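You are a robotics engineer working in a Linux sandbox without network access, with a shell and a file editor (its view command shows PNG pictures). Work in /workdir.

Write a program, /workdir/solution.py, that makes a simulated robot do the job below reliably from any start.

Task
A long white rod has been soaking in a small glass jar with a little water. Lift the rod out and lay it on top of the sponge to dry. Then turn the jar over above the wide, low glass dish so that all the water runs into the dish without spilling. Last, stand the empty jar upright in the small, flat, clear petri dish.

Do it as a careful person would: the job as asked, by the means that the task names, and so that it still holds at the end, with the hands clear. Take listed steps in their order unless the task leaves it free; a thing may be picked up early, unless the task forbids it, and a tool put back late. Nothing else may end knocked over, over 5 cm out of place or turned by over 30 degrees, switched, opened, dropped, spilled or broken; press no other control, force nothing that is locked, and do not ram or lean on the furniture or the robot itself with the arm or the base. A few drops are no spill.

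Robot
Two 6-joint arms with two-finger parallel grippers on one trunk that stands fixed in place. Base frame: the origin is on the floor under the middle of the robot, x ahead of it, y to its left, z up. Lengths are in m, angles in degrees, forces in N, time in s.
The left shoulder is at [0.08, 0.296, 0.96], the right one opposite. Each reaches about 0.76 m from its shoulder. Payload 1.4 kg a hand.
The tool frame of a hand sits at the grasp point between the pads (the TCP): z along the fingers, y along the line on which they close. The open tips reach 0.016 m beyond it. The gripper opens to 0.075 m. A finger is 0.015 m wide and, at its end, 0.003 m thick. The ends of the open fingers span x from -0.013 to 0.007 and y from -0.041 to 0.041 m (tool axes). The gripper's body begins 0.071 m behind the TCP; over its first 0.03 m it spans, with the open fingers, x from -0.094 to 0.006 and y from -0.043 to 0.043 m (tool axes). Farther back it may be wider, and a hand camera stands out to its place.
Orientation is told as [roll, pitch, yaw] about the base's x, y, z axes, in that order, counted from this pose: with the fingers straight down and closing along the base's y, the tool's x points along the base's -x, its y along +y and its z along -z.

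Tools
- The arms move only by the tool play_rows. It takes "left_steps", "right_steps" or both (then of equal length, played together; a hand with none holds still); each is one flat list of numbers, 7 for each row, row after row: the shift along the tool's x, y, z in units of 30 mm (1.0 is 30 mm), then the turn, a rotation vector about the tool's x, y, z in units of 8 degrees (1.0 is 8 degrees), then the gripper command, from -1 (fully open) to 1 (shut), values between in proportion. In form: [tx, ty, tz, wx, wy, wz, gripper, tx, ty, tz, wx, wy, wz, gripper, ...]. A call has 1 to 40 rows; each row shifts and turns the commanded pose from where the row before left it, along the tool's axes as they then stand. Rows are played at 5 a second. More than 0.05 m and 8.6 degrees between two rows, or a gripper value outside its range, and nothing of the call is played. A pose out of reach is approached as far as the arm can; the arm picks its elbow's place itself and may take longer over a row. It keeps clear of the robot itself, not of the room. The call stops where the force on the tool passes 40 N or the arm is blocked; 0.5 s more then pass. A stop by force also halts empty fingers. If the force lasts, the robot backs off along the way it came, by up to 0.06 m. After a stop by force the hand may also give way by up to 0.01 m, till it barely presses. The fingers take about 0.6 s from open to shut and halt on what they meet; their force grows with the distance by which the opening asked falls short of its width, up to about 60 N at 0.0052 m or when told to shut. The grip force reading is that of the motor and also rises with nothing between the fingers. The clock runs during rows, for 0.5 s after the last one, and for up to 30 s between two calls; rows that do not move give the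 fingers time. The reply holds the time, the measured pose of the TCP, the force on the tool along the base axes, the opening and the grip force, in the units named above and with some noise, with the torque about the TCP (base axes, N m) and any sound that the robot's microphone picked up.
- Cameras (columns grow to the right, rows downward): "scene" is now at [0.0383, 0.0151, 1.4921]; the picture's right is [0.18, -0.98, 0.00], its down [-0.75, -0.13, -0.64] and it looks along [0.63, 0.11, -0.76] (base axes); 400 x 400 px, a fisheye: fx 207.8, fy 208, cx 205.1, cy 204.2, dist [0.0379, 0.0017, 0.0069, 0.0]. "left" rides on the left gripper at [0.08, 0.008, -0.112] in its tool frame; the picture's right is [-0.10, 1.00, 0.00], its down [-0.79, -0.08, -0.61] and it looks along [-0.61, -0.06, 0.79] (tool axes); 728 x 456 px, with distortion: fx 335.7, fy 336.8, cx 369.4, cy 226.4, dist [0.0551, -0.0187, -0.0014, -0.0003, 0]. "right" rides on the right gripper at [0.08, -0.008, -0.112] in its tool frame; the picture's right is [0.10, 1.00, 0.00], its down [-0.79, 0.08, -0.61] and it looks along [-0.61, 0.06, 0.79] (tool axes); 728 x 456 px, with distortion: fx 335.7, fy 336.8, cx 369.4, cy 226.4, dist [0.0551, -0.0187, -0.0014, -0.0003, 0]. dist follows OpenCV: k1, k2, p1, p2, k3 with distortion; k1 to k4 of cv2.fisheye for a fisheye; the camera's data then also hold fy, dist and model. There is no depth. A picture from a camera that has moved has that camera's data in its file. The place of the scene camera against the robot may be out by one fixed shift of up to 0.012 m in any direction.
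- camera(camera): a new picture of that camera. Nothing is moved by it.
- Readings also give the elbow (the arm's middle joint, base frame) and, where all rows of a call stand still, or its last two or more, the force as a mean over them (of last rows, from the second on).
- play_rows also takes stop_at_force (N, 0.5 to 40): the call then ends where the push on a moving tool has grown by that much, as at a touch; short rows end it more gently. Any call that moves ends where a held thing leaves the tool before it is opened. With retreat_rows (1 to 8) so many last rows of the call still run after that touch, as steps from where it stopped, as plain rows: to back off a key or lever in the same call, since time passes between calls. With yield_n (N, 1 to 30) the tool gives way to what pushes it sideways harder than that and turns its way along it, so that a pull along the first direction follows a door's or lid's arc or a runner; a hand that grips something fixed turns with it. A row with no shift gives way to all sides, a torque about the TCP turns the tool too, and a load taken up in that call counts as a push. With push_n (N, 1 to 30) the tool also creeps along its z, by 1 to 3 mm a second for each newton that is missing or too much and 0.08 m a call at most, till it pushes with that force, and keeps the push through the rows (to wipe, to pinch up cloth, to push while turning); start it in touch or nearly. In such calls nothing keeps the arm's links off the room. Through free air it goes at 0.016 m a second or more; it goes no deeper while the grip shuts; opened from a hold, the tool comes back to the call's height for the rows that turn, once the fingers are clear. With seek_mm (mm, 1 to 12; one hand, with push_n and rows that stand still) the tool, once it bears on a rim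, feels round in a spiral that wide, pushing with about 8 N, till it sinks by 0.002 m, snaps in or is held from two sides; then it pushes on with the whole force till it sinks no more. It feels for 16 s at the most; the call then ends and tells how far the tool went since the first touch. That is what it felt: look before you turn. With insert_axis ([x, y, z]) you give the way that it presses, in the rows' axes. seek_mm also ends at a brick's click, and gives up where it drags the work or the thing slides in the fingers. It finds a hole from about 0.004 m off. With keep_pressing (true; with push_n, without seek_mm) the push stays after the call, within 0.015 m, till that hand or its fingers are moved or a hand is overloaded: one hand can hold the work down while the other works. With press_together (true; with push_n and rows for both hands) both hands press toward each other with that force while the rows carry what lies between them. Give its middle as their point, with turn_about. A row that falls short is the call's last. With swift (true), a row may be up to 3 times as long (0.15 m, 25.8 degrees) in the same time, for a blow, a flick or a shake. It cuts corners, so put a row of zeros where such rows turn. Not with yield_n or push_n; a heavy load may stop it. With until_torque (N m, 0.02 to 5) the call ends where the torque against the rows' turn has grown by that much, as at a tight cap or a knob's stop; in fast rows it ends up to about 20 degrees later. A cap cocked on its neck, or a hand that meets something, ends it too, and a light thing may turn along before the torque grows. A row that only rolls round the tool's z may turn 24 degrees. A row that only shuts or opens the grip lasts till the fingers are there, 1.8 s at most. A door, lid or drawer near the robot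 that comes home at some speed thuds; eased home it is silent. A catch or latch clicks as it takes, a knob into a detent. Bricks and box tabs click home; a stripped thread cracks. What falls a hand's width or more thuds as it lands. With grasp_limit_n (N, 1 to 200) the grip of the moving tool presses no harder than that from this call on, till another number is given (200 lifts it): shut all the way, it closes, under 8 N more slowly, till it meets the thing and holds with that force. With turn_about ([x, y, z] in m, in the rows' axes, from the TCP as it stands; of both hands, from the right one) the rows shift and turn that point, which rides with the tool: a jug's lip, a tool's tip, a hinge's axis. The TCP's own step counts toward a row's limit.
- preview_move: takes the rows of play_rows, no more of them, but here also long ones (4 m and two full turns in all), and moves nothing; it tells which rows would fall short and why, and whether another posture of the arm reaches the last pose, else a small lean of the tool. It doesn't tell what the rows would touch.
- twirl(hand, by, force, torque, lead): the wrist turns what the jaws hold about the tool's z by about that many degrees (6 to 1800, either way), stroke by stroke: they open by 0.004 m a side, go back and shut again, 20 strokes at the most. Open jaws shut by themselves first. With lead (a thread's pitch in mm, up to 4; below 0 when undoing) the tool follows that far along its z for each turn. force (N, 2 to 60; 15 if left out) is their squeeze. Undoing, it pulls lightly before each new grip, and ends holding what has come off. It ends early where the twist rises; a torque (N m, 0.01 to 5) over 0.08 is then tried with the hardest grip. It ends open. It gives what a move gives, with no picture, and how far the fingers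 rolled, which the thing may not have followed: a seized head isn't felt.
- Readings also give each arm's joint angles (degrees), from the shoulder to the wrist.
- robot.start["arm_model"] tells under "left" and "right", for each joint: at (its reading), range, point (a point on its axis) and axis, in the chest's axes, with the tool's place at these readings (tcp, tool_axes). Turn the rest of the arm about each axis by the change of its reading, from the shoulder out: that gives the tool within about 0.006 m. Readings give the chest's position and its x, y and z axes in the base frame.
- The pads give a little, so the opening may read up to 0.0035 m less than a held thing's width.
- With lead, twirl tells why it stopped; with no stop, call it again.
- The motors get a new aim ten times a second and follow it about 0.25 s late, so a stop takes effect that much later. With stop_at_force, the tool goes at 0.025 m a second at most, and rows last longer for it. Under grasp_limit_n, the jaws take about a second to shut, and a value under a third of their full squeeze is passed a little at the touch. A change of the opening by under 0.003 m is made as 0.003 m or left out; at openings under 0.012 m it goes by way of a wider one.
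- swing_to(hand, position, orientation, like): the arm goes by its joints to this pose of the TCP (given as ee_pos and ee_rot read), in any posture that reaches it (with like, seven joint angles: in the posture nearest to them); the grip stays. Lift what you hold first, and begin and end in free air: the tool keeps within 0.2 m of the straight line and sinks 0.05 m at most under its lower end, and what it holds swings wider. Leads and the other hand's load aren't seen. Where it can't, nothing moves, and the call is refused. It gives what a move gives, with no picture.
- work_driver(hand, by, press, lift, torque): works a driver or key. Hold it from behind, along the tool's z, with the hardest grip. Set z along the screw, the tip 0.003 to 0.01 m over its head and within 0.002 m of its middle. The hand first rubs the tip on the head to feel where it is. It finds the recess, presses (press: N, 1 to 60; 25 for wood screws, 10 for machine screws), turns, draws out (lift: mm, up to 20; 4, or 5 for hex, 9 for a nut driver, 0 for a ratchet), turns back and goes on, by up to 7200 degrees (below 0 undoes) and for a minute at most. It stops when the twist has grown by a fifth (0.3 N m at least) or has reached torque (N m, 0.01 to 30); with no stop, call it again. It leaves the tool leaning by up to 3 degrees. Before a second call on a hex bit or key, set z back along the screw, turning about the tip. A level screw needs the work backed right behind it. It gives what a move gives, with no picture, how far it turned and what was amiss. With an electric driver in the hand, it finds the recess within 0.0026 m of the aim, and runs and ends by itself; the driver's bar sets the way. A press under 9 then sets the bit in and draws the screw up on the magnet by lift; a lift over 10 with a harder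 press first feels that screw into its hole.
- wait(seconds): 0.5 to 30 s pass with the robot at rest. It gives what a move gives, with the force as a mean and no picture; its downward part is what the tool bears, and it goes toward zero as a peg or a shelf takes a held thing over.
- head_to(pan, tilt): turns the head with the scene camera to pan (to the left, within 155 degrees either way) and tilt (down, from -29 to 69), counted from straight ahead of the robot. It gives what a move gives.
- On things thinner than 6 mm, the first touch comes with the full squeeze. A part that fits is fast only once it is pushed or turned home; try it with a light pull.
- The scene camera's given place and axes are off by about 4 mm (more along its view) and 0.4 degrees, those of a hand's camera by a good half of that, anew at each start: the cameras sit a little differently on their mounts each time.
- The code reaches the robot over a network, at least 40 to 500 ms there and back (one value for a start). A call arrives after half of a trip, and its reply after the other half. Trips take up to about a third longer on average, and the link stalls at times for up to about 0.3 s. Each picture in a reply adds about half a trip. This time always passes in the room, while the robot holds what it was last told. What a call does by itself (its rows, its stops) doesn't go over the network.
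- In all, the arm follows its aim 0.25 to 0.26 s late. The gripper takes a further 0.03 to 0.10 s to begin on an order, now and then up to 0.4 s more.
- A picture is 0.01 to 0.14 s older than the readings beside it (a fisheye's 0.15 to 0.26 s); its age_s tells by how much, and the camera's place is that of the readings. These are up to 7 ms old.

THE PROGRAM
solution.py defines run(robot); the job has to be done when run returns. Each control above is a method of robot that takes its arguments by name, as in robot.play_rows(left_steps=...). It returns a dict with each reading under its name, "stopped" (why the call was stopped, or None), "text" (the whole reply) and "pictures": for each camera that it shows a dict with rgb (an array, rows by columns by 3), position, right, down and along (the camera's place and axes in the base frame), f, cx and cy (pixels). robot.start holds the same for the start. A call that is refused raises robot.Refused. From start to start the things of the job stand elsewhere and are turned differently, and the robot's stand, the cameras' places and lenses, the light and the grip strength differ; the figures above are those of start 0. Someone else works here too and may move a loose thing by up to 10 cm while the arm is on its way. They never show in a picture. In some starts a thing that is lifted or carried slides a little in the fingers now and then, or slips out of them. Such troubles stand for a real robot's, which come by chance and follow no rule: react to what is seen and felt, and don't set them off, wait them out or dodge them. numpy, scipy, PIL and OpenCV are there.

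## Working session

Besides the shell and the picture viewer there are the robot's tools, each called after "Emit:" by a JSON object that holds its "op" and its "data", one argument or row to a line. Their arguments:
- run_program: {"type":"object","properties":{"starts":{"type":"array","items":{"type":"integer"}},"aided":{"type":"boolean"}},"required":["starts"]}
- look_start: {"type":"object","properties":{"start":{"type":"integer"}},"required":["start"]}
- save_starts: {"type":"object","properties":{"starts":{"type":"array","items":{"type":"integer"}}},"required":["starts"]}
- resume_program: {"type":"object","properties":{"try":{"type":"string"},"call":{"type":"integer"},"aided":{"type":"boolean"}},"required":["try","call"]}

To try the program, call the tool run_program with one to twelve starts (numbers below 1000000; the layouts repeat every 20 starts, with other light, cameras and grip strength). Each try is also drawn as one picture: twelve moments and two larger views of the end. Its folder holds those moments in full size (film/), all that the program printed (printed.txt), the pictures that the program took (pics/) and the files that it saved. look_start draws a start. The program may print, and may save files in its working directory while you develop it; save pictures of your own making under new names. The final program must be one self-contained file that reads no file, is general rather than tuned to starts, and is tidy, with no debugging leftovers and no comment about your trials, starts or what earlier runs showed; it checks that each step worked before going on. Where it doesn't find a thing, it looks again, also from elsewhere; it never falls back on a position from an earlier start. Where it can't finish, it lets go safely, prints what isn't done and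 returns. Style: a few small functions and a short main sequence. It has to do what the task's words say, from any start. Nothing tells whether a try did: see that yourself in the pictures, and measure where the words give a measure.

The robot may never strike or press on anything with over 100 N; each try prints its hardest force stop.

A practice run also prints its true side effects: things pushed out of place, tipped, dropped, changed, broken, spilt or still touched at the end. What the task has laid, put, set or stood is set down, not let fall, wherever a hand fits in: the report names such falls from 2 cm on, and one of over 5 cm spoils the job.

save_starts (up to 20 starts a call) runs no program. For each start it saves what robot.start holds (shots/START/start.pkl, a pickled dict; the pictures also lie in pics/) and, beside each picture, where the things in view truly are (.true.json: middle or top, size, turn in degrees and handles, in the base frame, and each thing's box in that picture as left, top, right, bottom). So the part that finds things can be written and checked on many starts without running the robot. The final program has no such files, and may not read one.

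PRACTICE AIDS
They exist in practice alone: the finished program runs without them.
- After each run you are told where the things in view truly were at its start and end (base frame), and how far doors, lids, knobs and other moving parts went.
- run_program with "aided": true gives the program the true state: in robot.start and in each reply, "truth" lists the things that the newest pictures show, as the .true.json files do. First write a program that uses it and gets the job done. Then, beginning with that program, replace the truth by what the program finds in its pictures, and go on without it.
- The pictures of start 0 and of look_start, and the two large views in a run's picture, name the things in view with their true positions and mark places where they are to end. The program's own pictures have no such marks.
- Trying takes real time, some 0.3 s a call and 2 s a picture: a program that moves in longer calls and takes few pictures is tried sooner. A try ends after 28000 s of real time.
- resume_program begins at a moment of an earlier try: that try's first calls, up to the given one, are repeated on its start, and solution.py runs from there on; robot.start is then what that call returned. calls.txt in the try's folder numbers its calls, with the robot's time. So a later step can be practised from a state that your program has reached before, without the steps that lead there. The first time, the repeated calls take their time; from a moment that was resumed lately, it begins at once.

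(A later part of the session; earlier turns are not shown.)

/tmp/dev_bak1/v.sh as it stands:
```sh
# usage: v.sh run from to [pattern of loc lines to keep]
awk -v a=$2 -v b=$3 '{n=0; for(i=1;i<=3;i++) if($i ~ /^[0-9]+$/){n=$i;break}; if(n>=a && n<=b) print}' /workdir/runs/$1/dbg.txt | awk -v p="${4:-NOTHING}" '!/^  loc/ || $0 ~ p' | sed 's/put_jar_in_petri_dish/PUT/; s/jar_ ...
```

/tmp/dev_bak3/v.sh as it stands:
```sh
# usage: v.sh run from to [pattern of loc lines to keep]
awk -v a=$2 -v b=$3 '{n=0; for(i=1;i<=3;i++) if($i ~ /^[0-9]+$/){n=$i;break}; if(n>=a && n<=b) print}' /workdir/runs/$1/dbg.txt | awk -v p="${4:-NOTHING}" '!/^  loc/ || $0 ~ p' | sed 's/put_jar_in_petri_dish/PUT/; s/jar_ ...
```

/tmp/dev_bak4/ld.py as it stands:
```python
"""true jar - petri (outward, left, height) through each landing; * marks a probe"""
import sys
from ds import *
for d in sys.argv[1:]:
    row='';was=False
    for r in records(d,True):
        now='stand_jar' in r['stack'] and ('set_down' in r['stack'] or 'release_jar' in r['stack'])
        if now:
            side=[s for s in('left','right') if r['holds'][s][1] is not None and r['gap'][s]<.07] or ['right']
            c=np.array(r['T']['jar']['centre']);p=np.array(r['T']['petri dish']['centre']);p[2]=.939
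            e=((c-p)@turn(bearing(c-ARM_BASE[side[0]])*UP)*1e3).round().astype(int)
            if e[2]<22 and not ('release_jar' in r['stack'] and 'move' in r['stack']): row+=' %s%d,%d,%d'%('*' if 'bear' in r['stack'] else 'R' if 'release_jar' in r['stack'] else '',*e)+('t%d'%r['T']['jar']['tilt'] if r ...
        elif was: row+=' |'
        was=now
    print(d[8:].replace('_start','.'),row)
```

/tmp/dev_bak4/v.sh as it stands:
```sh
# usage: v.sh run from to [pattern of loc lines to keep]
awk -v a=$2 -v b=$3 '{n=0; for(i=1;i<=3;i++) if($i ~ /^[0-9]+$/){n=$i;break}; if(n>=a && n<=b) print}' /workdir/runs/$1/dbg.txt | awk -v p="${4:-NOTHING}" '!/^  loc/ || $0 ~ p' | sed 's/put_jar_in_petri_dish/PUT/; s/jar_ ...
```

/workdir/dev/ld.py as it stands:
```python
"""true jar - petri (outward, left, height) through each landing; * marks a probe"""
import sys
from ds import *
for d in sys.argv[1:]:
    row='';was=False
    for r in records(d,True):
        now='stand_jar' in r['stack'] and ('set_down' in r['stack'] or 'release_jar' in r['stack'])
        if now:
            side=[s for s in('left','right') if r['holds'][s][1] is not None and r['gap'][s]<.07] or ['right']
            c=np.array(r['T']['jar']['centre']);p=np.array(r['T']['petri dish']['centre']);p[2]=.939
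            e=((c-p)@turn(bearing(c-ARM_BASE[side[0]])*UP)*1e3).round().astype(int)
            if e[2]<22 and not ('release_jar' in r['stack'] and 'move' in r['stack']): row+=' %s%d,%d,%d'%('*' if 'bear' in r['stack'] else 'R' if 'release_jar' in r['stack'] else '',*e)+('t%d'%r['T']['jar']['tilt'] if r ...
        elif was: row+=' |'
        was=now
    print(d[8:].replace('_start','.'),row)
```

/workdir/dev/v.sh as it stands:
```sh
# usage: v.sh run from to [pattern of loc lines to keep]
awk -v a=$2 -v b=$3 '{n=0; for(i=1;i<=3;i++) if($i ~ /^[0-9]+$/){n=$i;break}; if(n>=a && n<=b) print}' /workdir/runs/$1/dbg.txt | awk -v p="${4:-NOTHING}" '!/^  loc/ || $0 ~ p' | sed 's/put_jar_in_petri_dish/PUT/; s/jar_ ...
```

```bash
cd /workdir/dev; cat p2_vis.py p3_world.py dbg.py
```

```text
# ---------------------------------------------------------------- outlines
# An outline function maps many guesses of a thing's place (one a row) and the eye to curves.
# Each curve runs so that its darker side, or the rod, is on its left, and names its kind of edge.

SHADE, GREEN, TINT, LINE, FAT_LINE, EITHER, WHITE = range(7)


def arc(centre, radius, start, end, count):
    angles = np.linspace(start, end, count, axis=-1)
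    return centre[:, None] + radius * level(angles)


def stroke(start, end, count):
    return np.linspace(start, end, count, axis=1)


def flanks(foot, eye, radius, low, high):
    """Both sides of an upright cylinder between two heights."""
    near = bearing(eye - foot)
    half = np.arccos(radius / np.maximum(np.linalg.norm((eye - foot)[:, :2], axis=1), 1.01 * radius))
    right, left = foot + radius * level(near + half), foot + radius * level(near - half)
    return [(stroke(right + low * UP, right + high * UP, 15), SHADE),
            (stroke(left + high * UP, left + low * UP, 15), SHADE)]


def glass_outline(foot, eye, radius, height, floor, kind):
    """Both sides of an upright glass, the front of its floor and both halves of its rim."""
    top, near = foot + height * UP, bearing(eye - foot)
    return flanks(foot, eye, radius, 0.012, 0.96 * height) + [
        (arc(foot + floor * UP, radius - WALL, near - 1.1, near + 1.1, 13), kind),
        (arc(top, radius - 0.001, near + 2.0, near + 2 * np.pi - 2.0, 11), kind),
        (arc(top, radius - WALL, near + 1.0, near - 1.0, 13), kind)]


def jar_outline(place, eye):
    return glass_outline(at(place, place[:, 2]), eye, JAR_R, JAR_H, JAR_FLOOR, SHADE)


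def held_jar_outline(height, place, eye):
    """The jar below fingers that hold it at that height; from so near, its wall and floor have two edges each."""
    near, span = bearing(eye - at(place)), (max(height - 0.062, 0.012), height - 0.004)
    return (flanks(at(place), eye, JAR_R, *span) + flanks(at(place), eye, JAR_R - WALL, *span)
            + [(arc(at(place, z), JAR_R - WALL, near - 1.1, near + 1.1, 13), SHADE) for z in (0.0, JAR_FLOOR)])


def dish_outline(place, eye):
    return glass_outline(at(place), eye, DISH_R, DISH_H, DISH_FLOOR, TINT)


def petri_outline(place, eye):
    start = np.zeros(len(place))
    return [(arc(at(place, PETRI_H), PETRI_R - 0.0008, start, start + 2 * np.pi, 49), LINE)]


def sponge_outline(place, eye):
    """The green layer: its upper edge on the far sides, its lower edge on the near ones."""
    curves = []
    for quarter in range(4):
        out, along = (level(place[:, 2] + k * np.pi / 2) for k in (quarter, quarter + 1))
        middle = at(place, SPONGE_H) + SPONGE_HALF[quarter % 2] * out
        middle[:, 2] -= SCOURER * (((eye - middle) * out).sum(-1) > 0)
        half = (SPONGE_HALF[1 - quarter % 2] - 0.008) * along
        curves.append((stroke(middle - half, middle + half, 11), GREEN))
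    return curves


def rod_axis(name, place):
    """The rod's middle and its direction (upward, if it leans) from its entry in the World."""
    if name == "rod on table":
        return at(place, ROD_R), level(place[..., 2])
    if name == "rod on sponge":
        return at(place[..., :2] + place[..., 2:4], SPONGE_H + ROD_R), level(place[..., 4])
    out, lean = level(place[..., 2]), place[..., 3:]
    along = np.sin(lean) * out + np.cos(lean) * UP
    on_rim = at(place, JAR_H) + (JAR_R - WALL - ROD_R / np.cos(lean)) * out
    return on_rim + (ROD_HALF - (JAR_H - JAR_FLOOR - 0.002) / np.cos(lean)) * along, along


def rod_outline(name, place, eye):
    """The rod's flanks and free ends. In the jar its end tells a lean toward the eye from one away;
    on the table its ends tell it from other long edges."""
    middle, along = rod_axis(name, place)
    flank, half = ROD_R * unit(np.cross(along, eye - middle)), ROD_HALF * along
    ends, weight, shown = {"rod in jar": ([1], 8, 0.5), "rod on sponge": ([1, -1], 4, 0.96),
                           "rod on table": ([1, -1], 10, 0.96)}[name]
    start, end = middle - shown * half, middle + 0.96 * half
    return [(stroke(start + flank, end + flank, 18), EITHER), (stroke(end - flank, start - flank, 18), EITHER)] + [
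        (stroke(middle + k * (half + flank / 2), middle + k * (half - flank / 2), weight), EITHER) for k in ends]


# ---------------------------------------------------------------- pictures

class View:
    """A picture, prepared for matching outlines against it.

    carrier maps rows of six errors to the true poses of the head or the hand that took it."""

    def __init__(self, name, picture, carrier):
        self.name, self.lens, self.carrier = name, picture, carrier
        self.eye, self.axes = np.array(picture["position"]), np.array([picture[k] for k in ("right", "down", "along")]).T
        pos, axes = carrier(np.zeros(6))
        self.mount = (self.eye - pos) @ axes, axes.T @ self.axes
        rgb = cv2.GaussianBlur(picture["rgb"].astype(np.float32), (0, 0), 0.8) + 10
        rgb /= np.percentile(rgb, 90, axis=(0, 1)).astype(np.float32)
        shade, square = np.log(rgb.mean(2)), np.ones((3, 3), np.uint8)
        solid = np.uint8((shade < -1.0) | (rgb.min(2) < 0.75 * rgb.max(2)))
        clear, white = (np.where(spread(solid, square), np.nan, 1.0) for spread in (cv2.dilate, cv2.erode))
        fine, blue = (layer - cv2.GaussianBlur(layer, (0, 0), 6) for layer in (shade, np.log(rgb[..., 2])))
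        self.layers = {SHADE: clear * fine / 0.016, TINT: clear * blue / 0.012,
                       GREEN: -np.clip(np.log(rgb[..., 1] / rgb[..., 0]), -0.1, 0.25) / 0.1,
                       LINE: clear * shade / 0.015, FAT_LINE: clear * cv2.erode(shade, square, iterations=3) / 0.03,
                       EITHER: shade / 0.05, WHITE: white * shade / 0.05}

    def pixels(self, points):
        """Pixels of points given in the camera's own axes."""
        x, y, z = np.moveaxis(points, -1, 0)
        k = self.lens["dist"]
        if self.lens["model"] == "fisheye":
            r = np.hypot(x, y) + 1e-9
            angle = np.arctan2(r, z)
            scale = angle * np.polyval([k[3], k[2], k[1], k[0], 1], angle ** 2) / r
            u, v = x * scale, y * scale
        else:
            x, y = x / np.maximum(z, 1e-3), y / np.maximum(z, 1e-3)
            r2 = np.minimum(x * x + y * y, 2.5)
            scale = np.polyval([k[4], k[1], k[0], 1], r2) + 2 * (k[2] * y + k[3] * x) * (r2 < 2.5)
            u, v = x * scale + k[3] * r2, y * scale + k[2] * r2
        return vec(self.lens["f"] * u + self.lens["cx"], self.lens["fy"] * v + self.lens["cy"])

    def hide(self, centres, radii):
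        """Leave out what lies behind these balls."""
        points = (centres - self.eye) @ self.axes
        for (u, v), radius in zip(self.pixels(points), self.lens["f"] * radii / np.linalg.norm(points, axis=1)):
            for layer in self.layers.values():
                cv2.circle(layer, (int(u), int(v)), int(radius), np.nan, -1)

    def trace(self, outline, guesses):
        """Pixels, normals toward the brighter side and kinds along an outline, for rows of
        guesses that hold the six errors of the camera's carrier and then the thing's place."""
        eye, axes = placed(*self.carrier(guesses[:, :6]), self.mount)
        spots, normals, kinds = [], [], []
        for points, kind in outline(guesses[:, 6:], eye):
            uv = self.pixels((points - eye[:, None]) @ axes)
            step = np.gradient(uv, axis=1)
            spots.append(uv)
            normals.append(unit(vec(-step[..., 1], step[..., 0])))
            kinds += [kind] * uv.shape[1]
        return np.concatenate(spots, 1), np.concatenate(normals, 1), np.array(kinds)

    def contrast(self, spots, normals, kinds, reach):
        """How strongly the picture shows the expected edge at each spot; nan outside it."""
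        out = np.empty(spots.shape[:-1])
        for kind in set(kinds):
            def sample(layer, shift):
                uv = spots[:, kinds == kind] + shift * normals[:, kinds == kind]
                return map_coordinates(self.layers[layer], [uv[..., 1], uv[..., 0]], order=1, cval=np.nan)
            if kind == LINE:
                layer, step = (FAT_LINE, 2.5 * reach) if reach > 2 else (LINE, reach)
                edge = np.minimum(sample(layer, step), sample(layer, -step)) - sample(layer, 0)
            elif kind == EITHER:
                edge = abs(sample(EITHER, reach) - sample(WHITE, -reach))
            else:
                edge = sample(kind, reach) - sample(kind, -reach)
            out[:, kinds == kind] = edge
        return out

    def share(self, outline, guess):
        """How much of an outline lies in the picture."""
        spots = self.trace(outline, guess[None])[0][0]
        return ((spots > 0) & (spots < self.lens["rgb"].shape[1::-1])).all(1).mean()

    def match(self, outline, guesses, reach, shown):
        """From -1 to 1: how well the picture bears out each guess, of which that share must be in view."""
        scores = []
        for part in np.array_split(guesses, len(guesses) // 2000 + 1):
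            spots, normals, kinds = self.trace(outline, part)
            across = self.contrast(spots, normals, kinds, reach)
            along = np.nan_to_num(self.contrast(spots, normals[..., ::-1] * [-1, 1], kinds, reach))
            fit = across * abs(across) / (across ** 2 + np.where(kinds == LINE, 0, 4) * along ** 2 + 0.5)
            scores.append(np.nansum(fit, 1) / np.maximum(np.isfinite(fit).sum(1), shown * len(kinds)))
        return np.concatenate(scores)


def search(view, outline, mean, cov, spread=0.0, count=2000, shown=0.85):
    """The best of many random guesses, bred over some rounds, and how well it matches."""
    random = np.random.default_rng(0)
    spread = np.r_[np.zeros(6), spread + 0 * mean[6:]]
    weight = np.linalg.inv(cov + np.diag(spread ** 2))
    guesses = random.multivariate_normal(mean, cov, count) + random.uniform(-1, 1, (count, len(mean))) * spread
    jitter = 0.3 * cov + np.diag(spread ** 2) * 8 / count ** (2 / max(np.count_nonzero(spread), 2))
    for keep, reach in ((60, 3.0), (20, 2.5), (8, 2.0), (4, 1.5), (1, 1.5)):
        surprise = np.einsum("ij,jk,ik->i", guesses - mean, weight, guesses - mean)
        scores = view.match(outline, guesses, reach, shown) - 0.003 * surprise
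        best = guesses[np.argsort(-scores)[:keep]]
        offspring = np.repeat(best, 1500 // keep, 0)
        guesses = np.vstack([best, offspring + random.multivariate_normal(0 * mean, jitter, len(offspring))])
        jitter = jitter * 0.4
    return best[0], scores.max()


def refine(view, outline, guess, mean, cov):
    """Fit an outline to the nearest edges, held by a prior; the fit and its covariance."""
    root = np.linalg.cholesky(cov)
    z = np.linalg.solve(root, guess - mean)
    for window in (4.0, 3.0, 2.0):
        spots, normals, kinds = view.trace(outline, (mean + root @ z)[None])
        shifts = np.arange(-window, window + 0.1, 0.25)
        line = spots + shifts[:, None, None] * normals
        contrast = np.nan_to_num(view.contrast(line, np.broadcast_to(normals, line.shape), kinds, 1.2))
        peak = (contrast * np.exp(-0.5 * (shifts[:, None] / window) ** 2)).argmax(0)
        edges = spots[0] + shifts[peak, None] * normals[0]
        trust = np.tanh(np.maximum(contrast.max(0), 0) / 2) * (abs(shifts[peak]) < window)

        def misfit(z):
            gaps = ((view.trace(outline, (mean + root @ z)[None])[0][0] - edges) * normals[0]).sum(-1)
            return np.r_[trust * gaps / (1 + (gaps / window * 3) ** 2) ** 0.35, z]
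        fit = least_squares(misfit, z, diff_step=1e-4, max_nfev=8)
        z = fit.x
    return mean + root @ z, root @ np.linalg.inv(fit.jac.T @ fit.jac) @ root.T


# ---------------------------------------------------------------- what is known

SLOTS = {"scene": range(0, 6), "left": range(6, 12), "right": range(12, 18),
         "sponge": [18, 19, 20], "rod on sponge": [18, 19, 21, 22, 23],  # x, y, then azimuth or offset and azimuth
         "jar": [24, 25, 26], "rod in jar": [24, 25, 27, 28],  # x, y, then height or azimuth and lean
         "dish": [29, 30], "petri dish": [31, 32], "rod on table": [33, 34, 35]}
ROD_PLACES = ("rod in jar", "rod on sponge", "rod on table")
# A match is enough if there is no better one round about; a convincing one counts by itself.
# spread is how far to search round the believed place, doubt how well such a search tells the place.
Thing = namedtuple("Thing", "outline enough convincing spread doubt")
THINGS = {"sponge": Thing(sponge_outline, 0.45, 0.52, [0.12, 0.12, 1.6], [0.02, 0.02, 0.2]),
          "dish": Thing(dish_outline, 0.5, 0.6, [0.12, 0.12], [0.02, 0.02]),
          "jar": Thing(jar_outline, 0.33, 0.5, [0.12, 0.12, 0], [0.02, 0.02, 0]),
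          "petri dish": Thing(petri_outline, 0.25, 0.32, [0.12, 0.12], [0.02, 0.02])}
THINGS.update({name: Thing(partial(rod_outline, name), *rest) for name, *rest in [
    ("rod in jar", 0.45, 0.63, [0, 0, 3.2, 0], [0, 0, 0.3, 0.02]),
    ("rod on sponge", 0.55, 0.66, [0, 0, 0.03, 0.03, 1.6], [0, 0, 0.01, 0.01, 0.1]),
    ("rod on table", 0.6, 0.72, [0.12, 0.12, 1.6], [0.02, 0.02, 0.2])]})
WORKPLACE, WORKPLACE_HALF = np.array([0.6, 0.0]), np.array([0.25, 0.42])


class World:
    """Kalman filter over the errors of the head and the arms, and the places of the things."""

    def __init__(self):
        self.mean, self.cov = np.zeros(36), np.eye(36) * 1e-6
        self.set("scene", 0, np.diag([0.008] * 3 + [0.4 * DEG] * 3) ** 2)
        for side in ARM_BASE:
            self.set(side, np.radians([0, 0.8, -0.2, 1.5, 0, 0]), np.diag(np.radians([0.6, 0.6, 0.6, 2.7, 1.8, 2.4])) ** 2)
        self["rod in jar"] = 0, 0, 0, ROD_LEAN
        self.known, self.jar_is_full, self.early_landings = set(), True, 0

    def __getitem__(self, name):
        return self.mean[SLOTS[name]]

    def __setitem__(self, name, value):
        self.mean[SLOTS[name]] = value

    def set(self, name, value, cov):
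        """Start afresh on those parts of an entry for which cov gives a spread."""
        fresh = np.diag(cov) > 0
        slots = np.array(SLOTS[name])[fresh]
        self.mean[slots] = np.broadcast_to(value, fresh.shape)[fresh]
        self.cov[slots], self.cov[:, slots] = 0, 0
        self.cov[np.ix_(slots, slots)] = cov[np.ix_(fresh, fresh)]

    def put(self, name, place, doubt=1.0):
        """Take a thing to be about there."""
        self.set(name, place, np.diag(doubt * np.array(THINGS[name].doubt)) ** 2)
        self.known.add(name)

    def loosen(self, name, sigma):
        self.cov[SLOTS[name], SLOTS[name]] += np.square(sigma)

    def is_near(self, name, place, doubt=0.5):
        return name in self.known and (abs(self[name] - place) < doubt * np.maximum(THINGS[name].doubt, 0.02)).all()

    def belief(self, view, name):
        slots = [*SLOTS[view.name], *SLOTS[name]]
        return slots, self.mean[slots], self.cov[np.ix_(slots, slots)]

    def learn(self, view, name, guess):
        slots, mean, cov = self.belief(view, name)
        fit, fit_cov = refine(view, THINGS[name].outline, guess, mean, cov)
        gain = self.cov[:, slots] @ np.linalg.inv(cov)
        self.mean += gain @ (fit - mean)
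        self.cov += gain @ (fit_cov - cov) @ gain.T

    def is_in_view(self, view, name):
        return view.share(THINGS[name].outline, self.belief(view, name)[1]) > 0.35

    def locate(self, view, name, roam=False, shown=0.7):
        """Whether a picture shows a thing where it was believed to be. With roam it is also sought round
        that place, or all over if it has none. The head's coarse pictures only count for things that moved."""
        thing, coarse = THINGS[name], view.name == "scene"
        _, mean, cov = self.belief(view, name)
        guess, score = search(view, thing.outline, mean, cov, shown=shown) if name in self.known else (mean, -1)
        if roam:
            spread, count = thing.spread, 10000
            if name not in self.known and name not in ROD_PLACES:
                mean[6:8], spread, count = WORKPLACE, [*WORKPLACE_HALF, *spread[2:]], 40000
            elsewhere, better = search(view, thing.outline, mean, cov, spread, count)
            if better > max(score + 0.06, thing.convincing):
                agrees = self.is_near(name, elsewhere[6:], 1.25 if coarse else 0.5)
                if not (coarse and agrees):
                    self.put(name, elsewhere[6:])
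                    self.learn(view, name, elsewhere)
                    self.loosen(name, 0.3 * coarse * np.array(thing.doubt))
                return agrees
        is_there = score >= (thing.enough if roam else thing.convincing)
        if is_there and not coarse:
            self.learn(view, name, guess)
        return is_there

    def posts(self, *but):
        """The known things, but for these, and the table as upright cylinders (x, y, radius, height)."""
        sizes = {"jar": (JAR_R, JAR_H), "dish": (DISH_R + 0.005, DISH_H), "petri dish": (PETRI_R, PETRI_H),
                 "sponge": (0.052, SPONGE_H)}
        posts = [(0, 0, 9, 0)]
        for name in self.known.difference(but):
            if name in ROD_PLACES:
                posts += rod_posts(*rod_axis(name, self[name]))
            else:
                posts.append((*self[name][:2], *sizes[name]))
        return posts


def rod_posts(middle, along):
    return [(x, y, 0.01, z - TABLE + ROD_R) for x, y, z in middle + np.linspace(-0.95, 0.95, 11)[:, None] * ROD_HALF * along]




# ======================= practice logging (not part of the final program)
import pickle as _pickle, traceback as _tb, sys as _sys
_run = run
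_OUT = open('dbg.txt', 'w')
def _p(*a): print(*a, file=_OUT, flush=True)
_LOG = []
np.set_printoptions(precision=3, suppress=True, linewidth=170)
_NM = {'sponge': 'sponge', 'jar': 'rod jar', 'dish': 'crystallising dish', 'petri dish': 'petri dish', 'rod on table': 'white stirring rod'}
_W = []; _S = []; _A = []; _SC = []
def _stack():
    f = _sys._getframe(2); st = []
    while f and f.f_code.co_name != 'run': st.append(f.f_code.co_name); f = f.f_back
    return st
class _Spy:
    def __init__(s, robot):
        s.r = robot; s.start = robot.start; s.Refused = robot.Refused; s.T = {}; s.n = 0; s.clock = 0; s.note(robot.start); s.last = None
    def note(s, r):
        s.clock = r.get('clock', s.clock)
        for t in r.get('truth', []):
            old = s.T.get(t['name'])
            if old and (np.abs(np.subtract(old['centre'], t['centre'])).max() > 0.0015 or abs((old.get('tilt') or 0) - (t.get('tilt') or 0)) > 1):
                _p('    ~', s.n, t['name'][-8:], t['centre'], 'tilt', t.get('tilt'))
            elif old: continue
            s.T[t['name']] = t
        for l in r['text'].split('\n'):
            if not l.startswith(('clock', 'left_', 'right_', 'chest', 'head pan', 'right joints allow', 'left joints allow', 'taken', 'stops so far')): _p('    !', s.n, l[:200])
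    def __getattr__(s, name):
        def call(**k):
            st = _stack()
            top = [f for f in st[::-1] if f not in ('achieve', 'play', 'move', 'call', 'mind', '_s', 'view', '<listcomp>', 'settle', 'reach', 'open', 'travel', 'scan', 'look', 'gauge_jar', '_g', 'm', 'survey', 'bear', 'grasp', 'renew_aim', 'confirm')]
            if top != s.last: _p('==', s.n + 1, s.clock, '>'.join(top)); s.last = top
            if _FAULT: k = _FAULT(s, name, k, st) or k
            r = getattr(s.r, name)(**k); s.n += 1; s.note(r)
            _LOG.append(dict(n=s.n, name=name, args=k, reply=r, stack=st, mean=_W[0].mean.copy(), cov=_W[0].cov.copy(), known=set(_W[0].known), holds={a.side: (a.holding, a.hold) for a in _A}))
            return r
        return call
_init = World.__init__
def _i(self): _init(self); _W[:] = [self]
World.__init__ = _i
_ainit = Arm.__init__
def _ai(self, *a): _ainit(self, *a); _A.append(self)
Arm.__init__ = _ai
_search = search
def search(*a, **k):
    r = _search(*a, **k); _SC.append(round(float(r[1]), 2)); return r
_locate = World.locate
def _l(self, view, name, *a, **k):
    _SC.clear(); before = self[name].copy()
    ok = _locate(self, view, name, *a, **k)
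    t = _S[0].T.get(_NM.get(name))
    _p('  loc', _S[0].n, view.name, name, 'OK' if ok else '--' if (before == self[name]).all() else 'JUMP', _SC, self[name], ((self[name][:2] - t['centre'][:2]) * 1000).round() if t else '')
    return ok
World.locate = _l
_gauge = gauge_jar
def gauge_jar(arm, *a):
    _SC.clear(); r = _gauge(arm, *a); pos, axes = arm.pose(arm.q); fr = axes @ arm.hold[1].T; c = pos - fr @ arm.hold[0] + .055 * fr[:, 2]
    _p('  gauge', _S[0].n, _SC, r, 'hold', (arm.hold[0] * 1000).round(1), 'pitch %.1f roll %.1f' % (np.degrees(-np.arcsin(arm.hold[1][2, 2])), np.degrees(np.arcsin(arm.hold[1][2, 1]))), 'jar at', c, 'tilt %.1f' % np.degrees(np.arccos(fr[2, 2])))
    return r
_settle = Arm.settle
def _s(self, within=0.0015):
    n = _S[0].n; _settle(self, within)
    pos = tool_pose(self.side, np.array([self.goal, self.q]))[0]
    _p('  settle', n, _S[0].n - n, 'left', ((pos[1] - pos[0]) * 1000).round(1), 'q', np.degrees(self.q).round())
Arm.settle = _s
_lower = lower
def lower(arm, pose, low):
    n = len(_LOG); z = []; mv = arm.move; frame = turn(arm.toward(pose[0]) * UP)
    def m(*poses, **k):
        mv(*poses, **k); z.append(((arm.pose(arm.q)[0] - poses[-1][0]) @ frame * 1000).round().astype(int).tolist())
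    arm.move = m
    try: r = _lower(arm, pose, low)
    finally: del arm.move
    _p('  lower', n, '%.1f' % (r * 1000), z)
    return r
_set_down = set_down
def set_down(arm, pose):
    r = _set_down(arm, pose); _p('  stands', _S[0].n, '%.1f' % (r * 1000)); return r
_tinit = Trouble.__init__
def _t(self, *a): Exception.__init__(self, *a); _p('TROUBLE', _S[0].n, *a); print('trouble at', _S[0].n, *a)
Trouble.__init__ = _t
_FAULT = None
def run(robot):
    spy = _Spy(robot); _S[:] = [spy]
    try: _run(spy)
    except Exception: _tb.print_exc(file=_OUT); print(_tb.format_exc()[-300:])
    _pickle.dump((robot.start, _LOG), open('log.pkl', 'wb'))
    _OUT.flush()
```

```bash
cd /workdir/dev; ls ../runs/055_start106 ../runs/055_start106/film; sh v.sh 055_start106 195 300 "jar|petri"; python3 ld.py ../runs/055_start106
```

```text
../runs/055_start106:
calls.txt
dbg.txt
film
film.png
log.pkl
pics
printed.txt
solution.py

../runs/055_start106/film:
00_0s.png
01_31s.png
02_65s.png
03_136s.png
04_186s.png
05_259s.png
06_337s.png
07_401s.png
08_487s.png
09_538s.png
10_614s.png
11_661s.png
== 195 494.7 PUT>take_jar>find>spot><genexpr>
 loc 196 scene jar -- [0.19, 0.34] [ 0.64 -0.083 0. ] [1. 3.]
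 loc 197 right jar OK [0.61, 0.62] [ 0.64 -0.083 -0. ] [1. 3.]
== 198 500.1 PUT>take_jar
 ~ 198 rod jar [0.695, -0.058, 0.935] tilt 0
 settle 198 1 left [-1.1 1.3 1.4] q [16. 21. 96. 4. 13. -5.]
 loc 200 right jar -- [0.47] [ 0.64 -0.083 -0. ] [-55. -25.]
== 201 512.5 PUT>take_jar>look_again>find>spot><genexpr>
 loc 202 scene jar -- [0.18, 0.33] [ 0.64 -0.083 -0. ] [-55. -25.]
 loc 203 right jar JUMP [0.13, 0.65] [ 0.696 -0.055 -0. ] [1. 3.]
 loc 205 scene jar -- [0.02, 0.33] [ 0.696 -0.055 -0. ] [1. 3.]
 loc 206 right jar OK [0.64, 0.64] [ 0.696 -0.055 -0. ] [1. 3.]
TROUBLE 206 the jar has moved
== 207 522.9 IS_IN>find>spot><genexpr>
 loc 208 scene jar -- [0.0, 0.32] [ 0.696 -0.055 -0. ] [1. 3.]
 loc 209 right jar OK [0.55] [ 0.695 -0.056 -0. ] [0. 2.]
 loc 209 right petri dish OK [0.72, 0.71] [ 0.55 -0.258] [ 1. -0.]
 loc 211 scene jar -- [0.11, 0.24] [ 0.696 -0.055 -0. ] [1. 3.]
 loc 212 right jar OK [0.64, 0.64] [ 0.696 -0.055 -0. ] [1. 3.]
== 213 538.0 PUT>take_jar>find>spot><genexpr>
 loc 214 scene jar -- [0.11, 0.25] [ 0.696 -0.055 -0. ] [1. 3.]
 loc 215 right jar OK [0.63, 0.63] [ 0.696 -0.055 -0. ] [1. 3.]
== 216 544.1 PUT>take_jar
 settle 216 0 left [-0.5 1.7 0.5] q [ 9. 41. 65. 18. 35. -22.]
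 loc 217 right jar OK [0.7] [ 0.695 -0.056 -0. ] [-0. 2.]
 settle 218 1 left [-0.4 -0.4 0.6] q [ 11. 49. 57. 18. 35. -21.]
 settle 219 0 left [-0.4 -0.4 0.6] q [ 11. 49. 57. 18. 35. -21.]
 loc 220 right jar OK [0.68] [ 0.695 -0.056 -0. ] [-0. 2.]
 settle 221 2 left [ 0.5 0.1 -0.8] q [ 12. 50. 56. 18. 33. -20.]
 settle 224 0 left [ 0.1 -0.1 -1.1] q [ 14. 62. 40. 21. 32. -19.]
== 226 570.2 PUT>take_jar>lift_jar
 ~ 226 rod jar [0.696, -0.06, 0.936] tilt 0
 ~ 227 rod jar [0.683, -0.063, 0.977] tilt 1
== 228 576.1 PUT>stand_jar>find>spot><genexpr>
 ~ 228 rod jar [0.357, -0.269, 1.114] tilt 23
 loc 230 right petri dish OK [0.54, 0.56] [ 0.55 -0.259] [ 1. -1.]
== 231 581.7 PUT>stand_jar>hover
 ~ 231 rod jar [0.556, -0.255, 1.03] tilt 1
 ~ 232 rod jar [0.559, -0.257, 1.031] tilt 0
 ~ 233 rod jar [0.56, -0.258, 1.034] tilt 0
 settle 231 2 left [-1. 0.3 -1.3] q [ 4. 5. 106. 6. 1. 3.]
 gauge 234 [0.37] None hold [-0.1 0. 45. ] pitch 31.3 roll 0.0 jar at [ 0.551 -0.258 1.033] tilt 0.1
== 235 592.2 PUT>stand_jar>lower>lower
 ~ 235 rod jar [0.562, -0.258, 1.031] tilt 0
 ~ 236 rod jar [0.562, -0.258, 1.023] tilt 0
 ~ 237 rod jar [0.562, -0.258, 1.016] tilt 0
 ~ 238 rod jar [0.562, -0.258, 1.009] tilt 0
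 ~ 239 rod jar [0.562, -0.258, 0.999] tilt 0
 ~ 240 rod jar [0.562, -0.258, 0.99] tilt 0
 ~ 241 rod jar [0.563, -0.258, 0.982] tilt 0
 ~ 242 rod jar [0.562, -0.258, 0.974] tilt 0
 ~ 243 rod jar [0.563, -0.258, 0.965] tilt 0
 lower 234 25.0 [[1, 0, 4], [1, 0, 4], [0, 0, 4], [1, 0, 5], [1, 0, 3], [1, 0, 1], [2, 0, 2], [1, 0, 1], [2, 0, 0]]
== 244 614.3 PUT>stand_jar
 loc 244 right petri dish -- [0.2] [ 0.55 -0.259] [ 1. -1.]
== 245 614.3 PUT>stand_jar>set_down>set_down>lower>lower
 ~ 245 rod jar [0.563, -0.258, 0.961] tilt 0
 ~ 246 rod jar [0.563, -0.258, 0.953] tilt 0
 ~ 247 rod jar [0.564, -0.258, 0.949] tilt 0
 ~ 248 rod jar [0.566, -0.258, 0.949] tilt 1
 ~ 248 tri dish [0.551, -0.259, 0.887] tilt 0
 lower 244 8.0 [[2, 0, 2], [2, 0, 1], [2, 1, 2], [5, 0, 8]]
== 249 624.4 PUT>stand_jar>set_down>set_down
 ~ 249 tri dish [0.549, -0.259, 0.887] tilt 0
 ~ 250 rod jar [0.564, -0.258, 0.949] tilt 0
 stands 251 7.4
== 252 632.1 PUT>stand_jar>release_jar
 ~ 252 rod jar [0.556, -0.259, 0.944] tilt 13
 ~ 252 tri dish [0.553, -0.259, 0.887] tilt 0
== 254 637.1 IS_IN>find>spot><genexpr>
 loc 255 scene jar OK [0.5, 0.5] [ 0.554 -0.258 0.004] [-2. 1.]
 loc 256 right jar OK [0.62] [ 0.562 -0.258 0.004] [6. 1.]
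 loc 256 right petri dish OK [0.42, 0.5] [ 0.554 -0.259] [ 1. -0.]
 loc 258 scene jar OK [0.47, 0.48] [ 0.562 -0.258 0.004] [6. 1.]
 loc 259 right petri dish OK [0.59] [ 0.554 -0.26 ] [ 1. -1.]
 loc 259 right jar OK [0.65, 0.65] [ 0.562 -0.259 0.004] [6. 0.]
== 260 647.1 rod_is_drying>find_rod>spot><genexpr>
 loc 261 scene jar -- [-0.0, 0.21] [ 0.562 -0.259 0.004] [6. 0.]
 loc 262 right petri dish OK [0.6] [ 0.553 -0.26 ] [ 0. -1.]
 loc 262 right jar OK [0.67] [ 0.562 -0.259 0.004] [6. 0.]
== 263 654.1 park
055.106  4,1,1 4,0,0 *4,0,0 *4,0,0 | 4,0,8 5,0,2 6,0,1 4,0,0 *4,1,0 *4,1,0 | 15,0,14 16,0,10 15,0,10 16,0,10 *16,0,10 *16,0,10 R3,0,5t13 |
```

```bash
cd /workdir/dev; sh v.sh 055_start106 40 197 | grep -v "^ settle" | cut -c1-150
```

```text
 ~ 40 ring rod [0.639, -0.088, 1.122] tilt 1
== 41 99.9 dry_rod>lay_rod
 ~ 42 ring rod [0.55, -0.154, 1.024] tilt 91
 ~ 44 ring rod [0.507, -0.072, 1.015] tilt 92
 ~ 45 ring rod [0.504, -0.074, 0.935] tilt 92
 ~ 46 ring rod [0.506, -0.073, 0.938] tilt 92
== 48 118.2 dry_rod>lay_rod>release_rod
 ~ 48 ring rod [0.503, -0.076, 0.919] tilt 92
 ~ 49 ring rod [0.503, -0.075, 0.916] tilt 90
== 52 128.3 rod_is_drying>find_rod>spot><genexpr>
== 56 135.7 empty_jar>take_jar>find>spot><genexpr>
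== 59 143.8 empty_jar>take_jar
== 68 172.5 empty_jar>take_jar>lift_jar
 ~ 69 rod jar [0.635, -0.086, 0.979] tilt 1
== 70 178.3 empty_jar>pour
 ~ 70 rod jar [0.536, 0.075, 1.128] tilt 5
== 72 185.6 empty_jar>pour>look_again>find>spot><genexpr>
 ~ 72 rod jar [0.402, -0.017, 1.097] tilt 15
== 75 190.1 empty_jar>pour>look_again
 ~ 75 rod jar [0.539, 0.078, 1.105] tilt 6
== 76 196.0 empty_jar>pour
 ~ 76 rod jar [0.621, 0.083, 1.059] tilt 45
 ~ 77 rod jar [0.622, 0.082, 1.061] tilt 45
 ~ 79 rod jar [0.625, 0.087, 1.055] tilt 96
 ~ 80 rod jar [0.605, 0.104, 1.112] tilt 119
 ~ 82 rod jar [0.573, 0.095, 1.061] tilt 8
== 83 225.6 PUT>stand_jar>find>spot><genexpr>
 ~ 83 rod jar [0.34, -0.275, 1.09] tilt 15
== 86 231.1 PUT>stand_jar>hover
 ~ 86 rod jar [0.55, -0.26, 1.002] tilt 4
 ~ 87 rod jar [0.551, -0.26, 1.004] tilt 4
 gauge 88 [0.56] None hold [-1.4 1.2 45. ] pitch 36.2 roll 0.4 jar at [ 0.552 -0.261 1.034] tilt 2.2
== 89 239.7 PUT>stand_jar>lower>lower
 ~ 89 rod jar [0.55, -0.259, 0.997] tilt 2
 ~ 90 rod jar [0.55, -0.259, 0.993] tilt 2
 ~ 91 rod jar [0.552, -0.258, 0.986] tilt 3
 ~ 92 rod jar [0.551, -0.258, 0.978] tilt 3
 ~ 93 rod jar [0.551, -0.258, 0.97] tilt 3
 ~ 94 rod jar [0.552, -0.259, 0.963] tilt 3
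 ~ 95 rod jar [0.552, -0.258, 0.955] tilt 3
 ~ 96 rod jar [0.552, -0.258, 0.946] tilt 3
 ~ 97 rod jar [0.555, -0.258, 0.939] tilt 1
 lower 88 34.3 [[0, 0, 1], [0, -1, 4], [1, 0, 5], [0, 0, 5], [1, 1, 4], [2, 0, 5], [2, 0, 5], [2, 0, 4], [5, 0, 9]]
== 98 261.9 PUT>stand_jar
== 99 261.9 PUT>stand_jar>set_down>set_down>lower>lower
 ~ 99 rod jar [0.559, -0.257, 0.94] tilt 2
 ~ 99 tri dish [0.555, -0.258, 0.887] tilt 0
 lower 98 33.8 [[7, 1, 15]]
== 100 264.6 PUT>stand_jar>set_down>set_down
 ~ 100 rod jar [0.553, -0.258, 0.939] tilt 1
 ~ 100 tri dish [0.549, -0.258, 0.887] tilt 0
 stands 102 32.8
== 103 273.0 PUT>stand_jar>lift_jar
 ~ 104 rod jar [0.55, -0.258, 0.993] tilt 1
TROUBLE 104 the jar didn't get down to the petri dish's floor
== 105 278.8 start_afresh>let_go>put_jar_by>hover
 ~ 105 rod jar [0.639, -0.09, 0.999] tilt 1
 ~ 106 rod jar [0.641, -0.088, 0.998] tilt 1
 ~ 107 rod jar [0.639, -0.088, 0.991] tilt 1
 ~ 108 rod jar [0.64, -0.087, 1.001] tilt 1
 ~ 109 rod jar [0.639, -0.087, 0.994] tilt 1
 gauge 110 [0.63] None hold [-1.7 1.5 45. ] pitch 36.2 roll 0.1 jar at [ 0.639 -0.085 1.028] tilt 0.3
== 111 290.7 start_afresh>let_go>put_jar_by>set_down>set_down>lower>lower
 ~ 111 rod jar [0.639, -0.087, 0.982] tilt 1
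 ~ 112 rod jar [0.639, -0.086, 0.974] tilt 1
 ~ 113 rod jar [0.639, -0.086, 0.966] tilt 1
 ~ 114 rod jar [0.638, -0.086, 0.961] tilt 1
 ~ 115 rod jar [0.639, -0.086, 0.952] tilt 1
 ~ 116 rod jar [0.639, -0.086, 0.944] tilt 1
 ~ 117 rod jar [0.639, -0.086, 0.939] tilt 1
 ~ 118 rod jar [0.64, -0.085, 0.935] tilt 1
 ~ 119 rod jar [0.645, -0.083, 0.936] tilt 1
 lower 110 33.3 [[1, 1, -6], [1, 1, -6], [1, 1, -6], [0, 2, -4], [1, 1, -4], [1, 1, -4], [1, 2, -2], [2, 2, 2], [6, 2, 10]]
== 120 312.8 start_afresh>let_go>put_jar_by>set_down>set_down
 ~ 120 rod jar [0.639, -0.085, 0.935] tilt 1
 ~ 122 rod jar [0.636, -0.085, 0.936] tilt 1
 stands 122 32.2
== 123 320.8 start_afresh>let_go>put_jar_by>release_jar
== 125 325.7 IS_IN>find>spot><genexpr>
== 131 337.1 PUT>take_jar>find>spot><genexpr>
== 134 343.0 PUT>take_jar
 ~ 141 rod jar [0.636, -0.087, 0.935] tilt 0
== 142 368.1 PUT>take_jar>lift_jar
 ~ 143 rod jar [0.634, -0.087, 0.98] tilt 1
== 144 373.9 PUT>stand_jar>find>spot><genexpr>
 ~ 144 rod jar [0.345, -0.273, 1.109] tilt 20
== 147 379.2 PUT>stand_jar>hover
 ~ 147 rod jar [0.546, -0.256, 1.014] tilt 1
 ~ 148 rod jar [0.549, -0.258, 1.017] tilt 0
 gauge 149 [0.57] None hold [ 1.9 1.5 45. ] pitch 34.5 roll 0.3 jar at [ 0.55 -0.26 1.033] tilt 0.4
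== 150 388.6 PUT>stand_jar>lower>lower
 ~ 150 rod jar [0.552, -0.258, 1.014] tilt 0
 ~ 151 rod jar [0.552, -0.258, 1.007] tilt 1
 ~ 152 rod jar [0.552, -0.258, 1.002] tilt 0
 ~ 153 rod jar [0.552, -0.258, 0.993] tilt 1
 ~ 154 rod jar [0.551, -0.258, 0.985] tilt 1
 ~ 155 rod jar [0.553, -0.258, 0.978] tilt 1
 ~ 156 rod jar [0.552, -0.257, 0.969] tilt 1
 ~ 157 rod jar [0.553, -0.257, 0.961] tilt 1
 ~ 158 rod jar [0.552, -0.258, 0.953] tilt 1
 lower 149 25.0 [[1, 0, 3], [2, -1, 4], [1, 0, 6], [2, 0, 5], [1, 0, 5], [2, 0, 5], [2, 0, 4], [2, 0, 4], [2, 0, 4]]
== 159 410.8 PUT>stand_jar
== 160 410.8 PUT>stand_jar>set_down>set_down>lower>lower
 ~ 160 rod jar [0.552, -0.258, 0.947] tilt 1
 ~ 161 rod jar [0.553, -0.258, 0.941] tilt 1
 ~ 162 rod jar [0.555, -0.257, 0.94] tilt 1
 lower 159 15.0 [[1, 0, 4], [2, 1, 4], [4, 2, 9]]
== 163 418.5 PUT>stand_jar>set_down>set_down
 ~ 163 rod jar [0.552, -0.258, 0.939] tilt 1
 stands 165 13.5
== 166 426.2 PUT>stand_jar>lift_jar
 ~ 167 rod jar [0.552, -0.258, 0.995] tilt 1
TROUBLE 167 the jar didn't get down to the petri dish's floor
== 168 432.0 start_afresh>let_go>put_jar_by>hover
 ~ 168 rod jar [0.64, -0.09, 1.019] tilt 0
 ~ 169 rod jar [0.641, -0.088, 1.018] tilt 0
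 ~ 170 rod jar [0.64, -0.089, 1.015] tilt 0
 gauge 171 [0.69] None hold [ 2.4 1.9 45. ] pitch 35.3 roll 0.1 jar at [ 0.638 -0.085 1.03 ] tilt 0.9
== 172 440.7 start_afresh>let_go>put_jar_by>set_down>set_down>lower>lower
 ~ 172 rod jar [0.639, -0.087, 1.01] tilt 1
 ~ 173 rod jar [0.64, -0.087, 1.0] tilt 1
 ~ 174 rod jar [0.64, -0.087, 0.99] tilt 1
 ~ 175 rod jar [0.64, -0.087, 0.985] tilt 1
 ~ 176 rod jar [0.64, -0.087, 0.976] tilt 1
 ~ 177 rod jar [0.64, -0.086, 0.968] tilt 1
 ~ 178 rod jar [0.64, -0.086, 0.96] tilt 1
 ~ 179 rod jar [0.64, -0.086, 0.957] tilt 1
 ~ 180 rod jar [0.64, -0.086, 0.949] tilt 1
 ~ 181 rod jar [0.64, -0.085, 0.943] tilt 1
 ~ 182 rod jar [0.641, -0.085, 0.935] tilt 0
 ~ 183 rod jar [0.644, -0.084, 0.936] tilt 1
 lower 171 13.7 [[0, 0, 2], [1, 0, 0], [1, 0, -1], [1, 0, 1], [2, 0, 0], [1, 0, 0], [1, 1, 0], [2, 1, 4], [1, 1, 4], [1, 2, 6], [2, 1, 6], [
== 184 470.0 start_afresh>let_go>put_jar_by>set_down>set_down
 ~ 184 rod jar [0.639, -0.086, 0.936] tilt 1
 stands 186 13.1
== 187 478.2 start_afresh>let_go>put_jar_by>release_jar
== 189 483.2 IS_IN>find>spot><genexpr>
== 195 494.7 PUT>take_jar>find>spot><genexpr>
```

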